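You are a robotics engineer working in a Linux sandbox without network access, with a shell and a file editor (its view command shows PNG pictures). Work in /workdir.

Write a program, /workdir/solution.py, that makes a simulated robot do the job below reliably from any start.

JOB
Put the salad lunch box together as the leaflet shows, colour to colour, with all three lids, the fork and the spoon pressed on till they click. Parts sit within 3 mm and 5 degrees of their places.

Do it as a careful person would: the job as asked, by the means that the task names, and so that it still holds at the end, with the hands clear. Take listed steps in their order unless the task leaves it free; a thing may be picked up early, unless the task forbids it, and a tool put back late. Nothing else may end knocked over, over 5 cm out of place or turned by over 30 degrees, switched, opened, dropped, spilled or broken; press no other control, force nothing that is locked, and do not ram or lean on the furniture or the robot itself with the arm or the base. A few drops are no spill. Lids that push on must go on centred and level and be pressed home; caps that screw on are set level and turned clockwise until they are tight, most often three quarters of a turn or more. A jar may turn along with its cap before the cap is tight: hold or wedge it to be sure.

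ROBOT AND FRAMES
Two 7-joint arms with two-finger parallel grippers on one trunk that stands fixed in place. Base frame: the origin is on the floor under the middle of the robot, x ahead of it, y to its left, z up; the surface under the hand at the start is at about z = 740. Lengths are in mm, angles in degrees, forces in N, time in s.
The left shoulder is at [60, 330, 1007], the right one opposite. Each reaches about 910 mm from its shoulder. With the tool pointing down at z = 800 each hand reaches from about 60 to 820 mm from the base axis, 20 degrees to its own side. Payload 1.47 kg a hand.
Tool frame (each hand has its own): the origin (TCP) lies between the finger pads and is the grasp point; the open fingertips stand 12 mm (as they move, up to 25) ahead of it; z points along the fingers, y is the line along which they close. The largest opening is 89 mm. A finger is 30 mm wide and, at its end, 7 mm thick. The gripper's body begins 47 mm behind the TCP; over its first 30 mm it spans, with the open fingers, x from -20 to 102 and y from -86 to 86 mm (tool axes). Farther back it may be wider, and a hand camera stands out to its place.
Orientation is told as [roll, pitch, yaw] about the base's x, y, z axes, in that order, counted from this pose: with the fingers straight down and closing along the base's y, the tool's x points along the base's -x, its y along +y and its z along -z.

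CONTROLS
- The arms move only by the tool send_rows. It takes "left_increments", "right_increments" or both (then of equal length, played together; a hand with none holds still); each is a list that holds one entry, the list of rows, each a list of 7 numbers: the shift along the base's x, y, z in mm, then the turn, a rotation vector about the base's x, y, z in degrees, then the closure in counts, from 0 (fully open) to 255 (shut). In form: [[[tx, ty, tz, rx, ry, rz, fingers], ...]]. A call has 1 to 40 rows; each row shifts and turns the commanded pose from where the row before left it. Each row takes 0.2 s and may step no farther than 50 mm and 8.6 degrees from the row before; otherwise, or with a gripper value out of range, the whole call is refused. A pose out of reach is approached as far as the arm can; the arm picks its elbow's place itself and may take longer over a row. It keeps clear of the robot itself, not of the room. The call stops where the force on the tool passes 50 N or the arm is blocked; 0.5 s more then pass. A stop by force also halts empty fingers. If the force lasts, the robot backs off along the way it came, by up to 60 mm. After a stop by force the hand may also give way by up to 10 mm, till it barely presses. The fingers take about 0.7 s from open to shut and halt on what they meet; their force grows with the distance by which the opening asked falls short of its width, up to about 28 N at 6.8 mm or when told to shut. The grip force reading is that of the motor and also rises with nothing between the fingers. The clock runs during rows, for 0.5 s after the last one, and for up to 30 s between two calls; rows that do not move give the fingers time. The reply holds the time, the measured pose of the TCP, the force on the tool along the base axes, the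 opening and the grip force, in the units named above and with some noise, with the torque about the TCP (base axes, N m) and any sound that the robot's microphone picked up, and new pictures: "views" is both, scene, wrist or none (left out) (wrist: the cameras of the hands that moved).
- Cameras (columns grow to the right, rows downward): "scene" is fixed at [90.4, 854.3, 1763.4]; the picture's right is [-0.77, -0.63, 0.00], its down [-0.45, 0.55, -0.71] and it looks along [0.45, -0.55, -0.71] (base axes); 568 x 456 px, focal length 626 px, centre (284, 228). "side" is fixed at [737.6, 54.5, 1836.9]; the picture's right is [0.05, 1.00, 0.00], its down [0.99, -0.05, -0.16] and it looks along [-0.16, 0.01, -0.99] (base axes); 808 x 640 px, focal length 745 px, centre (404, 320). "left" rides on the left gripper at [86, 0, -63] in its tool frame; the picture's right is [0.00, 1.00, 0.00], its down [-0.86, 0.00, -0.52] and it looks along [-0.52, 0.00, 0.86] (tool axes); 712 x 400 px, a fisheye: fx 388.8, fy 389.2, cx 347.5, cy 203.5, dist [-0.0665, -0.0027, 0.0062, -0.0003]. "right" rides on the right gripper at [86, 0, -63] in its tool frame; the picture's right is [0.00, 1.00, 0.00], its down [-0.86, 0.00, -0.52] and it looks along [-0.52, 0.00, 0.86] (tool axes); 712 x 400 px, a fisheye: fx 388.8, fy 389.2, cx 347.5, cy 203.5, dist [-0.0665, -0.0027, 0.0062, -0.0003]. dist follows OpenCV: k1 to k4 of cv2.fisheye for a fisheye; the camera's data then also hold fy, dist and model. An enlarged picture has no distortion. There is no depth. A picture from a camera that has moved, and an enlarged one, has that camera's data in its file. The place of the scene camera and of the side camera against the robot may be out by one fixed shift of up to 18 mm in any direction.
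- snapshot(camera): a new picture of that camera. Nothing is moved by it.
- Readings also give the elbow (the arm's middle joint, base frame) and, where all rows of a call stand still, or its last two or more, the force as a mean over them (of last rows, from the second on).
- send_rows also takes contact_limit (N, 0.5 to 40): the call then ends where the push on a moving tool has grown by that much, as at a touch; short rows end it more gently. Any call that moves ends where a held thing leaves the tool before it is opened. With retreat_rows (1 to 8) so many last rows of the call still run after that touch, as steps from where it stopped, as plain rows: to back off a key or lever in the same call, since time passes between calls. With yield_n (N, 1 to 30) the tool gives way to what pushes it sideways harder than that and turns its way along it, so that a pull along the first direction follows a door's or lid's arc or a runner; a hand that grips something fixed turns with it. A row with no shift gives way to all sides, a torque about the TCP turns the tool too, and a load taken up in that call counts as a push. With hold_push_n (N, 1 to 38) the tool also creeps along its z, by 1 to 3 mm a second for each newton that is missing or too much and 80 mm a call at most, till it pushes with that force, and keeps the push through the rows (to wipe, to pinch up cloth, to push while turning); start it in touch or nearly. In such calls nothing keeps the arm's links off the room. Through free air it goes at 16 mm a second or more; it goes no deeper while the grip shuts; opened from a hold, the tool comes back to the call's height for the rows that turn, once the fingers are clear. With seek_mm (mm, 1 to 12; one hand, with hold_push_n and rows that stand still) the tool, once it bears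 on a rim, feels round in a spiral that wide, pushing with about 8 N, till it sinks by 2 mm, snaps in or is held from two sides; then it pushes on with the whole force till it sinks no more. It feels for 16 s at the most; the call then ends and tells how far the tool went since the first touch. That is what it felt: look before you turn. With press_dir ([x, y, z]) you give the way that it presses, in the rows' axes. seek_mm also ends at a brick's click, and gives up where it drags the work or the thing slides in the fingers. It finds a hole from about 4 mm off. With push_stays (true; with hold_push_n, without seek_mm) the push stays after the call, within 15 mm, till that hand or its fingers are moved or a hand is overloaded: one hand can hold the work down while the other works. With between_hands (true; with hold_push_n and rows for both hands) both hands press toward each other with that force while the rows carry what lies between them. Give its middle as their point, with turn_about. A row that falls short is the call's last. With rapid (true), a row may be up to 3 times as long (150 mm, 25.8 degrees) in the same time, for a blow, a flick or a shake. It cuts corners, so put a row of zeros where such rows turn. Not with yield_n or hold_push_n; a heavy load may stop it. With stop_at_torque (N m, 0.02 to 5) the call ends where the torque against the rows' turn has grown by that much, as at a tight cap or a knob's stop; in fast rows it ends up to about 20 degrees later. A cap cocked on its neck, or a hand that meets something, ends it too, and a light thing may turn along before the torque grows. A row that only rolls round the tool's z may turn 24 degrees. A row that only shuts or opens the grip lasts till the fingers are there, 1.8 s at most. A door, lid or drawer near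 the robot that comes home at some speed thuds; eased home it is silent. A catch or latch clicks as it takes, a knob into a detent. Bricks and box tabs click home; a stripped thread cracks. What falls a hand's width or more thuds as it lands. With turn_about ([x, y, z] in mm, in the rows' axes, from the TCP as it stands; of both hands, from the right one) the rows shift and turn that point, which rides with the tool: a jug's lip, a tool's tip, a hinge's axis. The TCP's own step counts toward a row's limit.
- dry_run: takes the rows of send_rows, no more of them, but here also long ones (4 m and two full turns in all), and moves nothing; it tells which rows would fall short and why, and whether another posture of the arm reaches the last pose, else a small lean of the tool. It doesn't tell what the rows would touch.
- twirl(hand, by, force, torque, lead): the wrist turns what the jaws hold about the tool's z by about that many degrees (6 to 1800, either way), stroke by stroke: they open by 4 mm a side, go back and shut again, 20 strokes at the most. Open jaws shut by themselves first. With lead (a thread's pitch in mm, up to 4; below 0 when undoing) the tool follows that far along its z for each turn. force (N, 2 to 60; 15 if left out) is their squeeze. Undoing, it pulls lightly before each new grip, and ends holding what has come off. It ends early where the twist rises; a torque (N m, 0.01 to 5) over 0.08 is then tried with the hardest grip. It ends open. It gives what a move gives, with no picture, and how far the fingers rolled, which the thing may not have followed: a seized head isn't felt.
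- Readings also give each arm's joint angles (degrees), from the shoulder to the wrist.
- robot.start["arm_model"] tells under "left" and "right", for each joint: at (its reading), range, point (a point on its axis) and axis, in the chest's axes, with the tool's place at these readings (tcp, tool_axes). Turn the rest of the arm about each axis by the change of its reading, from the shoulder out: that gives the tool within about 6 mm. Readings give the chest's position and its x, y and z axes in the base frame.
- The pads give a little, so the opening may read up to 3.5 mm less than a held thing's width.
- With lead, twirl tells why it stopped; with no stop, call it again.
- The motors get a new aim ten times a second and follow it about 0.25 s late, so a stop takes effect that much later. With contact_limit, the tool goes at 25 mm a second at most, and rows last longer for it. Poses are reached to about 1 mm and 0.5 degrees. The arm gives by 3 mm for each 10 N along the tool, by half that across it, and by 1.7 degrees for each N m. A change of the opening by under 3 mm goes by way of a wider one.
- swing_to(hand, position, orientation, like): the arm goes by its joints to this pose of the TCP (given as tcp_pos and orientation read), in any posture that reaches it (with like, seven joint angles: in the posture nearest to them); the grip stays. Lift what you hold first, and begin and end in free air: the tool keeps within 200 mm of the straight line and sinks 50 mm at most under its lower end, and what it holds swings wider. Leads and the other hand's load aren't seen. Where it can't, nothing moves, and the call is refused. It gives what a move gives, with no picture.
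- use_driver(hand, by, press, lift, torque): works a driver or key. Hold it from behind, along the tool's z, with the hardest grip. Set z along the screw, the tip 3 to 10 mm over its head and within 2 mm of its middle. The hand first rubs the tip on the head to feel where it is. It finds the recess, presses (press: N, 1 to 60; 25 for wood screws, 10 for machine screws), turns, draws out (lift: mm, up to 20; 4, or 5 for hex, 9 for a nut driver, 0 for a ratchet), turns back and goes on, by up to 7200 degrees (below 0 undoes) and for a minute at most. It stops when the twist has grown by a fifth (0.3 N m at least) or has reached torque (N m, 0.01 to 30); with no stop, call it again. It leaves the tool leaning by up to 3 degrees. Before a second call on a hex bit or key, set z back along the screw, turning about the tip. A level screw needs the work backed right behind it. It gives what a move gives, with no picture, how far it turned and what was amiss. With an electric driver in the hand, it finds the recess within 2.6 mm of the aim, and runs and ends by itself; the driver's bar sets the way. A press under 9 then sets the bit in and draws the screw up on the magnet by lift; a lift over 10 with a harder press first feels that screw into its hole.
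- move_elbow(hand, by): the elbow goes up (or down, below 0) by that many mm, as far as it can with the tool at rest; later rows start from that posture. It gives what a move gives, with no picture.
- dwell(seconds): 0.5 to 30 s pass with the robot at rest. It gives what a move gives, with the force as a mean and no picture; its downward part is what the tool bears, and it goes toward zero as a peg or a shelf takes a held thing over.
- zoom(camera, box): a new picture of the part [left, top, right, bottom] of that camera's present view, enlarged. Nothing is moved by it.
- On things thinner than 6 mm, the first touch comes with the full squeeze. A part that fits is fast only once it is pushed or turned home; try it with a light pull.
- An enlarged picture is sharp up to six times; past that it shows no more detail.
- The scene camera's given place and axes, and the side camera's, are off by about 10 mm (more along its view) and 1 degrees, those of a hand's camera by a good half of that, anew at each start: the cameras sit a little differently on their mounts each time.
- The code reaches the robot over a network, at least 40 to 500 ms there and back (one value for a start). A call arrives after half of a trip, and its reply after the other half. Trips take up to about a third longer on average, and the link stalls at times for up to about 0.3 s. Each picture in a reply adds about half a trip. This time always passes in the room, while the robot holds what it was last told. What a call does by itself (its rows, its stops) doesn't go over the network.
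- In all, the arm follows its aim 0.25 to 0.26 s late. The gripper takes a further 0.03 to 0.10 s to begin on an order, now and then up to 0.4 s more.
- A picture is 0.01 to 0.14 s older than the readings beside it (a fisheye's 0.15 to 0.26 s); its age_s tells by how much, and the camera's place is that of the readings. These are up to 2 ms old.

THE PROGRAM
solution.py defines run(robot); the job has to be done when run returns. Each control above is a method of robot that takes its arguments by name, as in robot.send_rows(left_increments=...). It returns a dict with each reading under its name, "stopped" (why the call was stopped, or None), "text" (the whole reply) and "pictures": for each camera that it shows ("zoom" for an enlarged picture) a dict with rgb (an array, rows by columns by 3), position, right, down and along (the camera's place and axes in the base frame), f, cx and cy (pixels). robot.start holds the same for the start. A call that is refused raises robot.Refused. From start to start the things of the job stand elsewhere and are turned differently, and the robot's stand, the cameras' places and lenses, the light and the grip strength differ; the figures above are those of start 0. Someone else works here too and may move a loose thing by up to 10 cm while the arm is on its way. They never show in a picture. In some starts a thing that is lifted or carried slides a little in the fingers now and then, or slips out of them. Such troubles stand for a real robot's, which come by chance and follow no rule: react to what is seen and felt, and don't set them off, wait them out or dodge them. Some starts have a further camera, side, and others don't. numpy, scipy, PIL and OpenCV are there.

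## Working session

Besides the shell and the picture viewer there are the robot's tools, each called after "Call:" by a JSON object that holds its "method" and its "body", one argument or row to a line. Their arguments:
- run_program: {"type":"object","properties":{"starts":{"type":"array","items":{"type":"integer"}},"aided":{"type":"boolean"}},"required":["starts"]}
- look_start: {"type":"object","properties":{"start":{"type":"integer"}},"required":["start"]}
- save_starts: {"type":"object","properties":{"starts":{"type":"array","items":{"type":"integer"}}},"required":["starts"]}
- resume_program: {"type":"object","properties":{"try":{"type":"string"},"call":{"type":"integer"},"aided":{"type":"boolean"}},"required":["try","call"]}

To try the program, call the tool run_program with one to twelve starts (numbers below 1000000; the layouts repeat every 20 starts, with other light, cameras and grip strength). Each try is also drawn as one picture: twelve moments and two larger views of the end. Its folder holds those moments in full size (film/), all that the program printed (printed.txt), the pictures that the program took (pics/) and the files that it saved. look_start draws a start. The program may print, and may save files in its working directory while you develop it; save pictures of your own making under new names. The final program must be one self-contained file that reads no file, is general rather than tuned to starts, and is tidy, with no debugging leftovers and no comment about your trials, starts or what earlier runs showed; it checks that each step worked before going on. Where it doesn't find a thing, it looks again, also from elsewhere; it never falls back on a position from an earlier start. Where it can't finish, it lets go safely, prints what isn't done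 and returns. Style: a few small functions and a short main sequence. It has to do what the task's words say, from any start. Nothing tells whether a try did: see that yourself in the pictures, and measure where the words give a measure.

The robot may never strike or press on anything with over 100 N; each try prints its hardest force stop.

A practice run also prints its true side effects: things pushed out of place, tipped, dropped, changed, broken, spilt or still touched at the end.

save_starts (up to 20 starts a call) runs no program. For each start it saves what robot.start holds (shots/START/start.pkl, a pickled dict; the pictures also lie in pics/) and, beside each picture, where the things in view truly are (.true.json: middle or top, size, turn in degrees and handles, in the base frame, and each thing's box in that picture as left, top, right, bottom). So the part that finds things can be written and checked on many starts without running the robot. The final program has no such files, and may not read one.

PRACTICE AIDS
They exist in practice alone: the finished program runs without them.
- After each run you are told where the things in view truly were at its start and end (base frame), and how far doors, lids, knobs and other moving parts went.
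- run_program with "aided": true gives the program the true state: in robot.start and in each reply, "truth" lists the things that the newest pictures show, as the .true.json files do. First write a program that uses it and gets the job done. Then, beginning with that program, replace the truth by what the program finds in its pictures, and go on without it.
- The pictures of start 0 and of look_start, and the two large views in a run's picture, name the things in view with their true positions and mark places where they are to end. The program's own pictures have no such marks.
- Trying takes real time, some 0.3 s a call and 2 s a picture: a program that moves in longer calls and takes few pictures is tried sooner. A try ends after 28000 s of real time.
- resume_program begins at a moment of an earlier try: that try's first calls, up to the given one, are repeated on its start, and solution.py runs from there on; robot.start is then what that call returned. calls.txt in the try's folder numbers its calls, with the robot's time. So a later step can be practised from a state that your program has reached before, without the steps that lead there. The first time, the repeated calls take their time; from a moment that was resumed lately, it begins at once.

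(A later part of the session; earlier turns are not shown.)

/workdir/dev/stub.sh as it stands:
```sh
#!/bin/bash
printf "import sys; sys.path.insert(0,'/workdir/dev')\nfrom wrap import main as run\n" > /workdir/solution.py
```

Call:
{"method": "run_program", "body": {
  "starts": [100,103,104,108,112,115,116,117]
}}

```text
start 100: the program ran to its end; ended at 1027 s after 635 calls; force stops 0; side effects: none; picture: runs/021_start100/film.png
truly, at the start (base frame, mm): freezer pack middle [752.0, 282.0, 761.0], turned 0.0 degrees; freezer pack middle [735.0, 384.0, 761.0], turned -160.0 degrees; drain grid middle [557.0, 412.0, 765.0], turned 34.0 degrees; long divider middle [729.0, -50.0, 778.0], turned -90.0 degrees; short divider middle [717.0, 477.0, 778.0], turned 0.0 degrees; dressing pot middle [447.0, 238.0, 762.0], turned -23.0 degrees; crouton pot middle [602.0, 228.0, 774.0], turned 104.0 degrees; dressing lid middle [429.0, 72.0, 747.0], turned 62.0 degrees; crouton lid middle [461.0, -18.0, 747.0], turned 59.0 degrees; lunch box lid middle [667.0, -286.0, 767.0], turned 152.0 degrees; lunch fork middle [529.0, 149.0, 764.0], turned -90.0 degrees; lunch spoon middle [529.0, -31.0, 764.0], turned -90.0 degrees; green napkin middle [400.0, 783.0, 760.0], its own corners [[421.0, 768.0, 740.0], [383.0, 662.0, 741.0], [446.0, 743.0, 751.0], [382.0, 927.0, 741.0]], 18% lying open; lunch board middle [667.0, 112.0, 759.0], turned -90.0 degrees; lunch tub middle [727.0, 112.0, 785.0], turned -90.0 degrees; red striped towel middle [655.0, 731.0, 759.0], its own corners [[630.0, 819.0, 753.0], [564.0, 699.0, 741.0], [642.0, 623.0, 742.0], [829.0, 771.0, 742.0]], 31% lying open
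truly, at the end (base frame, mm): freezer pack middle [694.0, 153.0, 765.0], turned -90.0 degrees; freezer pack middle [762.0, 155.0, 765.0], turned 90.0 degrees; drain grid middle [729.0, 153.0, 787.0], turned -90.0 degrees; long divider middle [728.0, 83.0, 782.0], turned -90.0 degrees; short divider middle [728.0, 44.0, 782.0], turned -180.0 degrees; dressing pot middle [689.0, 44.0, 778.0], turned -53.0 degrees; crouton pot middle [768.0, 44.0, 778.0], turned 84.0 degrees; dressing lid middle [689.0, 44.0, 797.0], turned 53.0 degrees; crouton lid middle [768.0, 44.0, 797.0], turned 36.0 degrees; lunch box lid middle [729.0, 112.0, 827.0], turned -90.0 degrees; lunch fork middle [683.0, 104.0, 833.0], turned -90.0 degrees; lunch spoon middle [775.0, 104.0, 833.0], turned -90.0 degrees; red striped towel middle [655.0, 731.0, 759.0], its own corners [[630.0, 819.0, 753.0], [564.0, 699.0, 741.0], [642.0, 623.0, 742.0], [829.0, 771.0, 742.0]], 31% lying open; green napkin middle [400.0, 783.0, 760.0], its own corners [[421.0, 768.0, 740.0], [383.0, 662.0, 741.0], [446.0, 743.0, 751.0], [382.0, 927.0, 741.0]], 18% lying open

start 103: the program ran to its end; ended at 1054 s after 610 calls; force stops 0; side effects: none; picture: runs/021_start103/film.png
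truly, at the start (base frame, mm): freezer pack middle [702.0, 182.0, 761.0], turned 0.0 degrees; freezer pack middle [702.0, 264.0, 761.0], turned 0.0 degrees; drain grid middle [506.0, 327.0, 765.0], turned -175.0 degrees; long divider middle [679.0, -150.0, 778.0], turned -90.0 degrees; short divider middle [667.0, 377.0, 778.0], turned 0.0 degrees; dressing pot middle [409.0, -89.0, 762.0], turned 54.0 degrees; crouton pot middle [412.0, 109.0, 762.0], turned 28.0 degrees; dressing lid middle [549.0, 157.0, 759.0], turned -4.0 degrees; crouton lid middle [542.0, -88.0, 759.0], turned -90.0 degrees; lunch box lid middle [632.0, -347.0, 767.0], turned -32.0 degrees; lunch fork middle [479.0, 49.0, 764.0], turned -90.0 degrees; lunch spoon middle [479.0, -131.0, 764.0], turned -90.0 degrees; lunch board middle [617.0, 12.0, 759.0], turned -90.0 degrees; lunch tub middle [677.0, 12.0, 785.0], turned -90.0 degrees
truly, at the end (base frame, mm): freezer pack middle [711.0, 54.0, 765.0], turned -89.0 degrees; freezer pack middle [644.0, 55.0, 765.0], turned -90.0 degrees; drain grid middle [677.0, 56.0, 787.0], turned 90.0 degrees; long divider middle [678.0, -17.0, 782.0], turned -90.0 degrees; short divider middle [678.0, -55.0, 782.0], turned 179.0 degrees; dressing pot middle [638.0, -56.0, 778.0], turned 57.0 degrees; crouton pot middle [718.0, -56.0, 778.0], turned 103.0 degrees; dressing lid middle [638.0, -56.0, 797.0], turned -32.0 degrees; crouton lid middle [718.0, -56.0, 797.0], turned -72.0 degrees; lunch box lid middle [678.0, 12.0, 827.0], turned -90.0 degrees; lunch fork middle [632.0, 5.0, 833.0], turned -90.0 degrees; lunch spoon middle [724.0, 5.0, 833.0], turned -90.0 degrees; red striped towel middle [605.0, 632.0, 759.0], its own corners [[580.0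, 719.0, 753.0], [514.0, 599.0, 741.0], [592.0, 523.0, 742.0], [778.0, 671.0, 742.0]], 31% lying open; green napkin middle [350.0, 683.0, 760.0], its own corners [[371.0, 668.0, 740.0], [333.0, 562.0, 741.0], [396.0, 643.0, 751.0], [332.0, 827.0, 741.0]], 18% lying open

start 104: the program ran to its end; ended at 1054 s after 675 calls; force stops 0; side effects: none; picture: runs/021_start104/film.png
truly, at the start (base frame, mm): freezer pack middle [727.0, 291.0, 761.0], turned 6.0 degrees; freezer pack middle [752.0, 364.0, 761.0], turned 0.0 degrees; drain grid middle [565.0, 406.0, 765.0], turned 141.0 degrees; long divider middle [729.0, -50.0, 778.0], turned -90.0 degrees; short divider middle [717.0, 477.0, 778.0], turned 0.0 degrees; dressing pot middle [583.0, 189.0, 774.0], turned 111.0 degrees; crouton pot middle [468.0, 248.0, 762.0], turned -61.0 degrees; dressing lid middle [445.0, 19.0, 747.0], turned -128.0 degrees; crouton lid middle [457.0, -66.0, 747.0], turned -85.0 degrees; lunch box lid middle [639.0, -282.0, 767.0], turned 160.0 degrees; lunch fork middle [529.0, 149.0, 764.0], turned -90.0 degrees; lunch spoon middle [529.0, -31.0, 764.0], turned -90.0 degrees; lunch board middle [667.0, 112.0, 759.0], turned -90.0 degrees; lunch tub middle [727.0, 112.0, 785.0], turned -90.0 degrees
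truly, at the end (base frame, mm): freezer pack middle [761.0, 153.0, 765.0], turned -90.0 degrees; freezer pack middle [693.0, 155.0, 765.0], turned -90.0 degrees; drain grid middle [727.0, 155.0, 787.0], turned 90.0 degrees; long divider middle [728.0, 83.0, 782.0], turned -90.0 degrees; short divider middle [727.0, 45.0, 782.0], turned 179.0 degrees; dressing pot middle [687.0, 45.0, 778.0], turned 79.0 degrees; crouton pot middle [767.0, 43.0, 778.0], turned 12.0 degrees; dressing lid middle [687.0, 45.0, 797.0], turned -133.0 degrees; crouton lid middle [767.0, 43.0, 797.0], turned -83.0 degrees; lunch box lid middle [727.0, 111.0, 827.0], turned -90.0 degrees; lunch fork middle [681.0, 104.0, 833.0], turned -90.0 degrees; lunch spoon middle [773.0, 104.0, 833.0], turned -90.0 degrees; red striped towel middle [655.0, 731.0, 759.0], its own corners [[630.0, 819.0, 753.0], [564.0, 699.0, 741.0], [642.0, 623.0, 742.0], [829.0, 771.0, 742.0]], 31% lying open; green napkin middle [400.0, 783.0, 760.0], its own corners [[421.0, 768.0, 740.0], [383.0, 662.0, 741.0], [446.0, 743.0, 751.0], [382.0, 927.0, 741.0]], 18% lying open
the short divider is not in the hand

start 108: the program ran to its end; ended at 993 s after 644 calls; force stops 0; side effects: none; picture: runs/021_start108/film.png
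truly, at the start (base frame, mm): freezer pack middle [695.0, 254.0, 761.0], turned 52.0 degrees; freezer pack middle [544.0, 255.0, 761.0], turned -16.0 degrees; drain grid middle [553.0, 447.0, 765.0], turned -75.0 degrees; long divider middle [679.0, -100.0, 778.0], turned -90.0 degrees; short divider middle [667.0, 427.0, 778.0], turned 0.0 degrees; dressing pot middle [407.0, 236.0, 762.0], turned -169.0 degrees; crouton pot middle [406.0, -86.0, 762.0], turned -37.0 degrees; dressing lid middle [560.0, -92.0, 759.0], turned 176.0 degrees; crouton lid middle [470.0, -204.0, 759.0], turned -163.0 degrees; lunch box lid middle [646.0, -353.0, 767.0], turned -70.0 degrees; lunch fork middle [479.0, 99.0, 764.0], turned -90.0 degrees; lunch spoon middle [479.0, -81.0, 764.0], turned -90.0 degrees; lunch board middle [617.0, 62.0, 759.0], turned -90.0 degrees; lunch tub middle [677.0, 62.0, 785.0], turned -90.0 degrees
truly, at the end (base frame, mm): freezer pack middle [645.0, 103.0, 765.0], turned -90.0 degrees; freezer pack middle [711.0, 104.0, 765.0], turned -90.0 degrees; drain grid middle [679.0, 105.0, 787.0], turned -90.0 degrees; long divider middle [678.0, 33.0, 782.0], turned -90.0 degrees; short divider middle [678.0, -6.0, 782.0], turned 180.0 degrees; dressing pot middle [638.0, -6.0, 778.0], turned -107.0 degrees; crouton pot middle [718.0, -5.0, 778.0], turned -34.0 degrees; dressing lid middle [638.0, -6.0, 797.0], turned -168.0 degrees; crouton lid middle [718.0, -5.0, 797.0], turned 148.0 degrees; lunch box lid middle [678.0, 62.0, 827.0], turned -90.0 degrees; lunch fork middle [632.0, 55.0, 833.0], turned -90.0 degrees; lunch spoon middle [724.0, 55.0, 833.0], turned -90.0 degrees; red striped towel middle [605.0, 682.0, 759.0], its own corners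 [[580.0, 769.0, 753.0], [514.0, 649.0, 741.0], [592.0, 573.0, 742.0], [778.0, 721.0, 742.0]], 31% lying open; green napkin middle [350.0, 733.0, 760.0], its own corners [[371.0, 718.0, 740.0], [333.0, 612.0, 741.0], [396.0, 693.0, 751.0], [332.0, 877.0, 741.0]], 18% lying open

start 112: the program ran to its end; ended at 1179 s after 608 calls; force stops 0; side effects: none; picture: runs/021_start112/film.png
truly, at the start (base frame, mm): freezer pack middle [702.0, 282.0, 761.0], turned 0.0 degrees; freezer pack middle [555.0, 287.0, 761.0], turned 9.0 degrees; drain grid middle [540.0, 429.0, 765.0], turned -131.0 degrees; long divider middle [679.0, -49.0, 778.0], turned -90.0 degrees; short divider middle [667.0, 477.0, 778.0], turned 0.0 degrees; dressing pot middle [426.0, 192.0, 762.0], turned -163.0 degrees; crouton pot middle [416.0, 68.0, 762.0], turned -27.0 degrees; dressing lid middle [554.0, 96.0, 759.0], turned -170.0 degrees; crouton lid middle [399.0, -43.0, 747.0], turned -49.0 degrees; lunch box lid middle [637.0, -235.0, 767.0], turned 111.0 degrees; lunch fork middle [479.0, 149.0, 764.0], turned -90.0 degrees; lunch spoon middle [479.0, -30.0, 764.0], turned -90.0 degrees; lunch board middle [617.0, 112.0, 759.0], turned -90.0 degrees; lunch tub middle [677.0, 112.0, 785.0], turned -90.0 degrees
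truly, at the end (base frame, mm): freezer pack middle [644.0, 154.0, 765.0], turned -90.0 degrees; freezer pack middle [710.0, 155.0, 765.0], turned -90.0 degrees; drain grid middle [678.0, 156.0, 787.0], turned 90.0 degrees; long divider middle [678.0, 84.0, 782.0], turned -90.0 degrees; short divider middle [678.0, 46.0, 782.0], turned 180.0 degrees; dressing pot middle [639.0, 45.0, 778.0], turned 176.0 degrees; crouton pot middle [717.0, 45.0, 778.0], turned -91.0 degrees; dressing lid middle [639.0, 45.0, 797.0], turned 170.0 degrees; crouton lid middle [717.0, 45.0, 797.0], turned -46.0 degrees; lunch box lid middle [678.0, 112.0, 827.0], turned -90.0 degrees; lunch fork middle [631.0, 104.0, 833.0], turned -91.0 degrees; lunch spoon middle [724.0, 105.0, 833.0], turned -90.0 degrees; red striped towel middle [605.0, 732.0, 759.0], its own corners [[579.0, 819.0, 753.0], [514.0, 699.0, 741.0], [592.0, 623.0, 742.0], [778.0, 772.0, 742.0]], 31% lying open; green napkin middle [349.0, 783.0, 760.0], its own corners [[371.0, 768.0, 740.0], [333.0, 663.0, 741.0], [396.0, 743.0, 751.0], [332.0, 927.0, 741.0]], 18% lying open

start 115: the program ran to its end; ended at 964 s after 609 calls; force stops 0; side effects: none; picture: runs/021_start115/film.png
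truly, at the start (base frame, mm): freezer pack middle [702.0, 132.0, 761.0], turned 0.0 degrees; freezer pack middle [702.0, 214.0, 761.0], turned 0.0 degrees; drain grid middle [455.0, 269.0, 765.0], turned -151.0 degrees; long divider middle [679.0, -200.0, 778.0], turned -90.0 degrees; short divider middle [667.0, 327.0, 778.0], turned 0.0 degrees; dressing pot middle [516.0, 123.0, 774.0], turned 93.0 degrees; crouton pot middle [544.0, 50.0, 774.0], turned -82.0 degrees; dressing lid middle [398.0, -135.0, 747.0], turned -46.0 degrees; crouton lid middle [395.0, 53.0, 747.0], turned -40.0 degrees; lunch box lid middle [645.0, -436.0, 767.0], turned -54.0 degrees; lunch fork middle [479.0, -1.0, 764.0], turned -90.0 degrees; lunch spoon middle [479.0, -181.0, 764.0], turned -90.0 degrees; lunch board middle [617.0, -38.0, 759.0], turned -90.0 degrees; lunch tub middle [677.0, -38.0, 785.0], turned -90.0 degrees
truly, at the end (base frame, mm): freezer pack middle [711.0, 5.0, 765.0], turned -90.0 degrees; freezer pack middle [643.0, 3.0, 765.0], turned -90.0 degrees; drain grid middle [678.0, 5.0, 787.0], turned -90.0 degrees; long divider middle [677.0, -67.0, 782.0], turned -90.0 degrees; short divider middle [677.0, -105.0, 782.0], turned 0.0 degrees; dressing pot middle [637.0, -105.0, 778.0], turned 73.0 degrees; crouton pot middle [717.0, -105.0, 778.0], turned -97.0 degrees; dressing lid middle [637.0, -105.0, 797.0], turned -32.0 degrees; crouton lid middle [717.0, -105.0, 797.0], turned -44.0 degrees; lunch box lid middle [677.0, -38.0, 827.0], turned -90.0 degrees; lunch fork middle [631.0, -45.0, 833.0], turned -90.0 degrees; lunch spoon middle [723.0, -45.0, 833.0], turned -90.0 degrees; red striped towel middle [605.0, 582.0, 759.0], its own corners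 [[580.0, 669.0, 753.0], [514.0, 549.0, 741.0], [592.0, 473.0, 742.0], [778.0, 621.0, 742.0]], 31% lying open; green napkin middle [350.0, 633.0, 760.0], its own corners [[371.0, 618.0, 740.0], [333.0, 512.0, 741.0], [396.0, 593.0, 751.0], [332.0, 777.0, 741.0]], 18% lying open

start 116: the program ran to its end; ended at 1150 s after 676 calls; force stops 0; side effects: none; picture: runs/021_start116/film.png
truly, at the start (base frame, mm): freezer pack middle [702.0, 232.0, 761.0], turned 0.0 degrees; freezer pack middle [705.0, 332.0, 761.0], turned 0.0 degrees; drain grid middle [541.0, 387.0, 765.0], turned 70.0 degrees; long divider middle [679.0, -100.0, 778.0], turned -90.0 degrees; short divider middle [667.0, 427.0, 778.0], turned 0.0 degrees; dressing pot middle [540.0, 195.0, 774.0], turned 149.0 degrees; crouton pot middle [396.0, -60.0, 762.0], turned 127.0 degrees; dressing lid middle [435.0, 227.0, 754.0], turned -78.0 degrees; crouton lid middle [412.0, -144.0, 747.0], turned -120.0 degrees; lunch box lid middle [626.0, -329.0, 767.0], turned 67.0 degrees; lunch fork middle [479.0, 99.0, 764.0], turned -90.0 degrees; lunch spoon middle [479.0, -81.0, 764.0], turned -90.0 degrees; lunch board middle [617.0, 62.0, 759.0], turned -90.0 degrees; lunch tub middle [677.0, 62.0, 785.0], turned -90.0 degrees
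truly, at the end (base frame, mm): freezer pack middle [711.0, 104.0, 765.0], turned -91.0 degrees; freezer pack middle [644.0, 102.0, 765.0], turned -90.0 degrees; drain grid middle [679.0, 103.0, 787.0], turned -90.0 degrees; long divider middle [678.0, 33.0, 782.0], turned -90.0 degrees; short divider middle [678.0, -6.0, 782.0], turned 180.0 degrees; dressing pot middle [638.0, -6.0, 778.0], turned 120.0 degrees; crouton pot middle [718.0, -6.0, 778.0], turned 130.0 degrees; dressing lid middle [638.0, -6.0, 797.0], turned -105.0 degrees; crouton lid middle [718.0, -6.0, 797.0], turned 145.0 degrees; lunch box lid middle [679.0, 61.0, 827.0], turned -90.0 degrees; lunch fork middle [633.0, 54.0, 833.0], turned -90.0 degrees; lunch spoon middle [724.0, 54.0, 833.0], turned -91.0 degrees; red striped towel middle [605.0, 682.0, 759.0], its own corners [[580.0, 769.0, 753.0], [514.0, 649.0, 741.0], [592.0, 573.0, 742.0], [778.0, 721.0, 742.0]], 31% lying open; green napkin middle [350.0, 733.0, 760.0], its own corners [[371.0, 718.0, 740.0], [333.0, 612.0, 741.0], [396.0, 693.0, 751.0], [332.0, 877.0, 741.0]], 18% lying open
the freezer pack is no longer where it was

start 117: the program ran to its end; ended at 1099 s after 657 calls; force stops 0; side effects: none; picture: runs/021_start117/film.png
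truly, at the start (base frame, mm): freezer pack middle [702.0, 282.0, 761.0], turned 0.0 degrees; freezer pack middle [608.0, 535.0, 761.0], turned -68.0 degrees; drain grid middle [464.0, 402.0, 765.0], turned 168.0 degrees; long divider middle [679.0, -50.0, 778.0], turned -90.0 degrees; short divider middle [667.0, 477.0, 778.0], turned 0.0 degrees; dressing pot middle [597.0, 367.0, 774.0], turned -170.0 degrees; crouton pot middle [532.0, 191.0, 774.0], turned -14.0 degrees; dressing lid middle [396.0, 154.0, 747.0], turned 59.0 degrees; crouton lid middle [543.0, -40.0, 759.0], turned 1.0 degrees; lunch box lid middle [645.0, -279.0, 767.0], turned 2.0 degrees; lunch fork middle [479.0, 149.0, 764.0], turned -90.0 degrees; lunch spoon middle [479.0, -31.0, 764.0], turned -90.0 degrees; lunch board middle [617.0, 112.0, 759.0], turned -90.0 degrees; lunch tub middle [677.0, 112.0, 785.0], turned -90.0 degrees
truly, at the end (base frame, mm): freezer pack middle [711.0, 154.0, 765.0], turned -90.0 degrees; freezer pack middle [644.0, 154.0, 765.0], turned -89.0 degrees; drain grid middle [678.0, 155.0, 787.0], turned 90.0 degrees; long divider middle [678.0, 82.0, 782.0], turned -90.0 degrees; short divider middle [678.0, 44.0, 782.0], turned -180.0 degrees; dressing pot middle [638.0, 44.0, 778.0], turned 141.0 degrees; crouton pot middle [718.0, 45.0, 778.0], turned -41.0 degrees; dressing lid middle [638.0, 44.0, 797.0], turned 58.0 degrees; crouton lid middle [718.0, 45.0, 797.0], turned 27.0 degrees; lunch box lid middle [678.0, 112.0, 827.0], turned -90.0 degrees; lunch fork middle [632.0, 104.0, 833.0], turned -90.0 degrees; lunch spoon middle [724.0, 105.0, 833.0], turned -90.0 degrees; red striped towel middle [605.0, 732.0, 759.0], its own corners [[580.0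, 819.0, 753.0], [514.0, 699.0, 741.0], [592.0, 623.0, 742.0], [779.0, 771.0, 742.0]], 31% lying open; green napkin middle [350.0, 783.0, 760.0], its own corners [[371.0, 768.0, 740.0], [333.0, 662.0, 741.0], [396.0, 743.0, 751.0], [332.0, 927.0, 741.0]], 18% lying open
the crouton lid is no longer where it was
```

View /workdir/runs/021_start104/film.png

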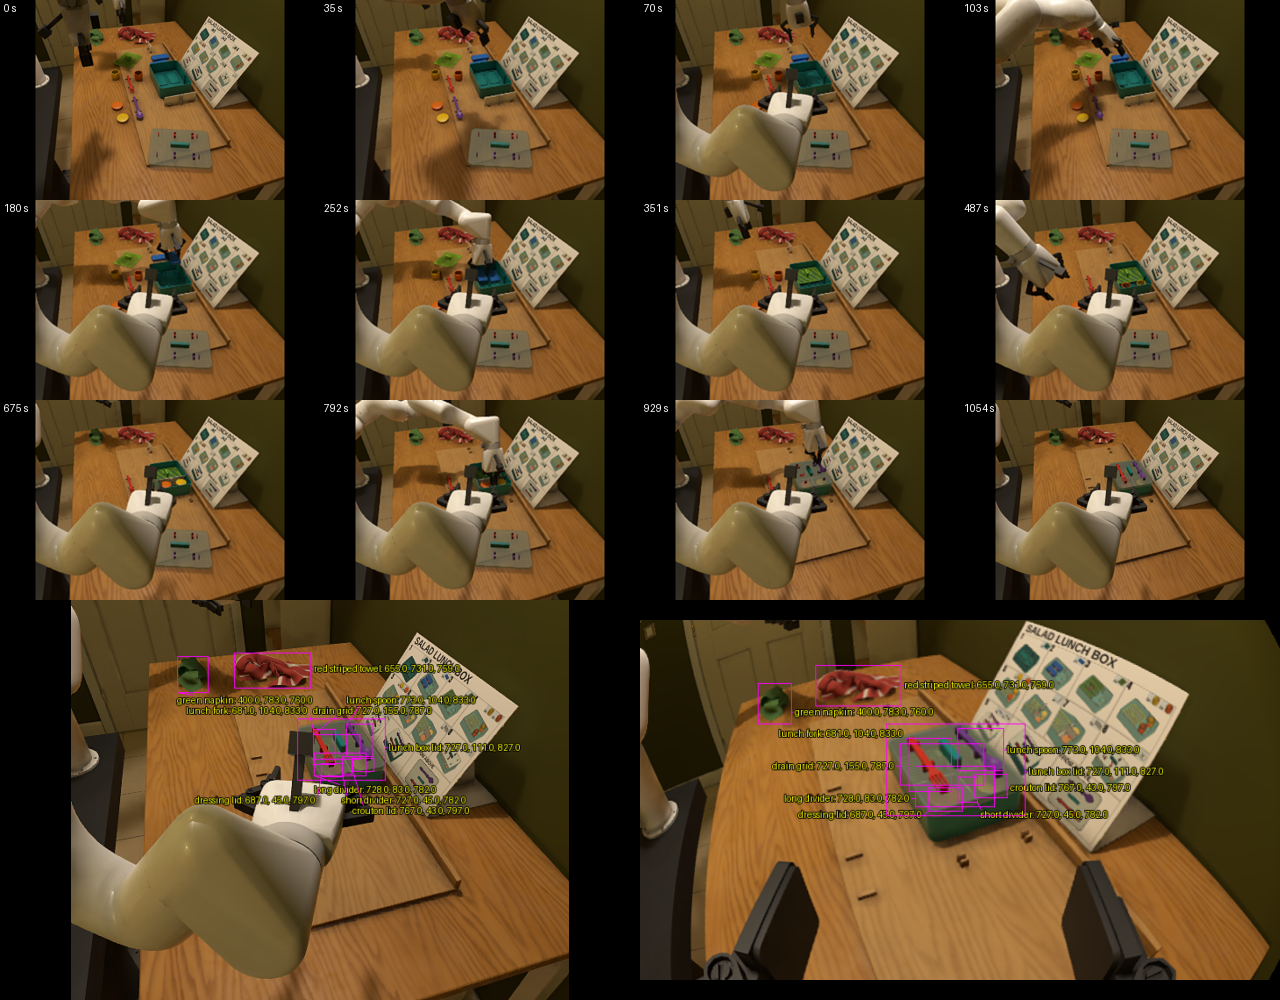

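```bash
cd /workdir; cp solution.py dev/solution_021.py; ls start0/pics shots/0/pics 2>/dev/null; python3 -c "
import json,glob
f=sorted(glob.glob('shots/0/pics/*side*.true.json'))[0]
for t in json.load(open(f)): print(t)
" | cut -c1-330; cat runs/021_*/printed.txt
```

```text
shots/0/pics:
000_left.json
000_left.png
000_left.true.json
000_right.json
000_right.png
000_right.true.json
000_scene.json
000_scene.png
000_scene.true.json
000_side.json
000_side.png
000_side.true.json

start0/pics:
000_left.json
000_left.png
000_right.json
000_right.png
000_scene.json
000_scene.png
000_side.json
000_side.png
time_s
things
the short divider is not in the hand
the freezer pack is no longer where it was
the crouton lid is no longer where it was
```

```bash
cd /workdir; python3 -c "
import json,glob
f=sorted(glob.glob('shots/0/pics/*side*.true.json'))[0]
for t in json.load(open(f))['things']: print(t)
" | cut -c1-300
```

```text
{'name': 'freezer pack', 'centre': [752.0, 282.0, 761.0], 'size': [104.0, 50.0, 18.0], 'yaw': 0.0, 'tilt': 0, 'foot_top_z': [752.0, 770.0], 'box': [533, 410, 576, 487]}
{'name': 'freezer pack', 'centre': [735.0, 384.0, 761.0], 'size': [104.0, 50.0, 18.0], 'yaw': -160.0, 'tilt': 0, 'foot_top_z': [752.0, 770.0], 'box': [594, 392, 657, 472]}
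{'name': 'drain grid', 'centre': [557.0, 412.0, 765.0], 'size': [124.0, 151.0, 27.0], 'yaw': 34.0, 'tilt': 0, 'foot_top_z': [752.0, 779.0], 'box': [566, 247, 693, 369]}
{'name': 'long divider', 'centre': [729.0, -50.0, 778.0], 'size': [9.0, 153.0, 52.0], 'yaw': -90.0, 'tilt': 3, 'foot_top_z': [752.0, 804.0], 'box': [311, 388, 321, 504]}
{'name': 'short divider', 'centre': [717.0, 477.0, 778.0], 'size': [3.0, 78.0, 52.0], 'yaw': 0.0, 'tilt': 0, 'foot_top_z': [752.0, 804.0], 'box': [660, 411, 729, 418]}
{'name': 'dressing pot', 'centre': [447.0, 238.0, 762.0], 'size': [44.0, 44.0, 44.0], 'yaw': -23.0, 'tilt': 0, 'foot_top_z': [740.0, 784.0], 'box': [490, 220, 523, 256]}
{'name': 'crouton pot', 'centre': [602.0, 228.0, 774.0], 'size': [44.0, 44.0, 44.0], 'yaw': 104.0, 'tilt': 0, 'foot_top_z': [752.0, 796.0], 'box': [492, 325, 526, 359]}
{'name': 'dressing lid', 'centre': [429.0, 72.0, 747.0], 'size': [51.0, 51.0, 14.0], 'yaw': 62.0, 'tilt': 0, 'foot_top_z': [740.0, 754.0], 'box': [374, 218, 409, 254]}
{'name': 'crouton lid', 'centre': [461.0, -18.0, 747.0], 'size': [51.0, 51.0, 14.0], 'yaw': 59.0, 'tilt': 0, 'foot_top_z': [740.0, 754.0], 'box': [314, 242, 349, 278]}
{'name': 'lunch box lid', 'centre': [667.0, -286.0, 767.0], 'size': [227.0, 167.0, 31.0], 'yaw': 152.0, 'tilt': 0, 'foot_top_z': [752.0, 783.0], 'box': [60, 318, 232, 507]}
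{'name': 'lunch fork', 'centre': [529.0, 149.0, 764.0], 'size': [145.0, 22.0, 8.0], 'yaw': -90.0, 'tilt': 0, 'foot_top_z': [760.0, 768.0], 'box': [398, 290, 499, 307]}
{'name': 'lunch spoon', 'centre': [529.0, -31.0, 764.0], 'size': [145.0, 31.0, 8.0], 'yaw': -90.0, 'tilt': 0, 'foot_top_z': [760.0, 768.0], 'box': [273, 295, 374, 316]}
```

View /workdir/start0/pics/000_side.png

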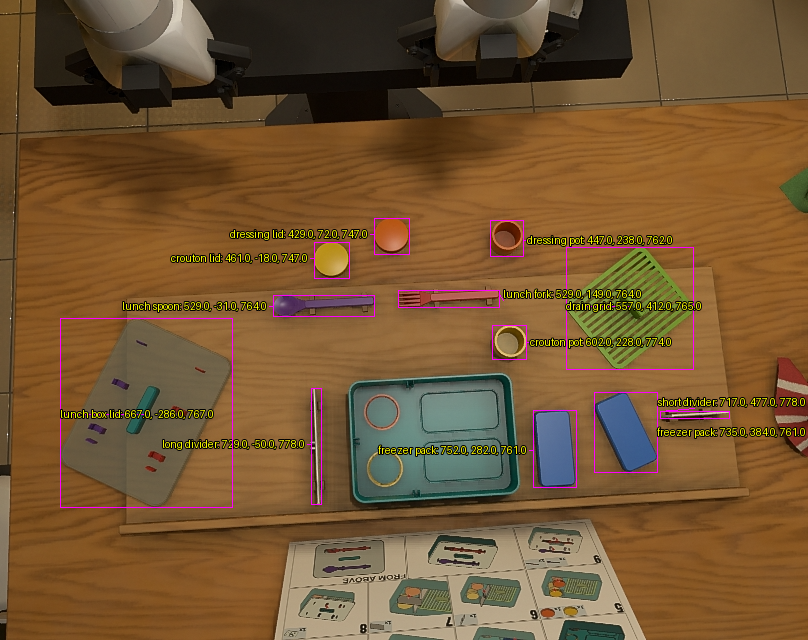

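```bash
cd /workdir/dev; ./stub.sh; df -h /workdir | tail -1; du -sh ../runs
```

```text
/dev/vda        252G  5.7G   76G   7% /
4.2G	../runs
```

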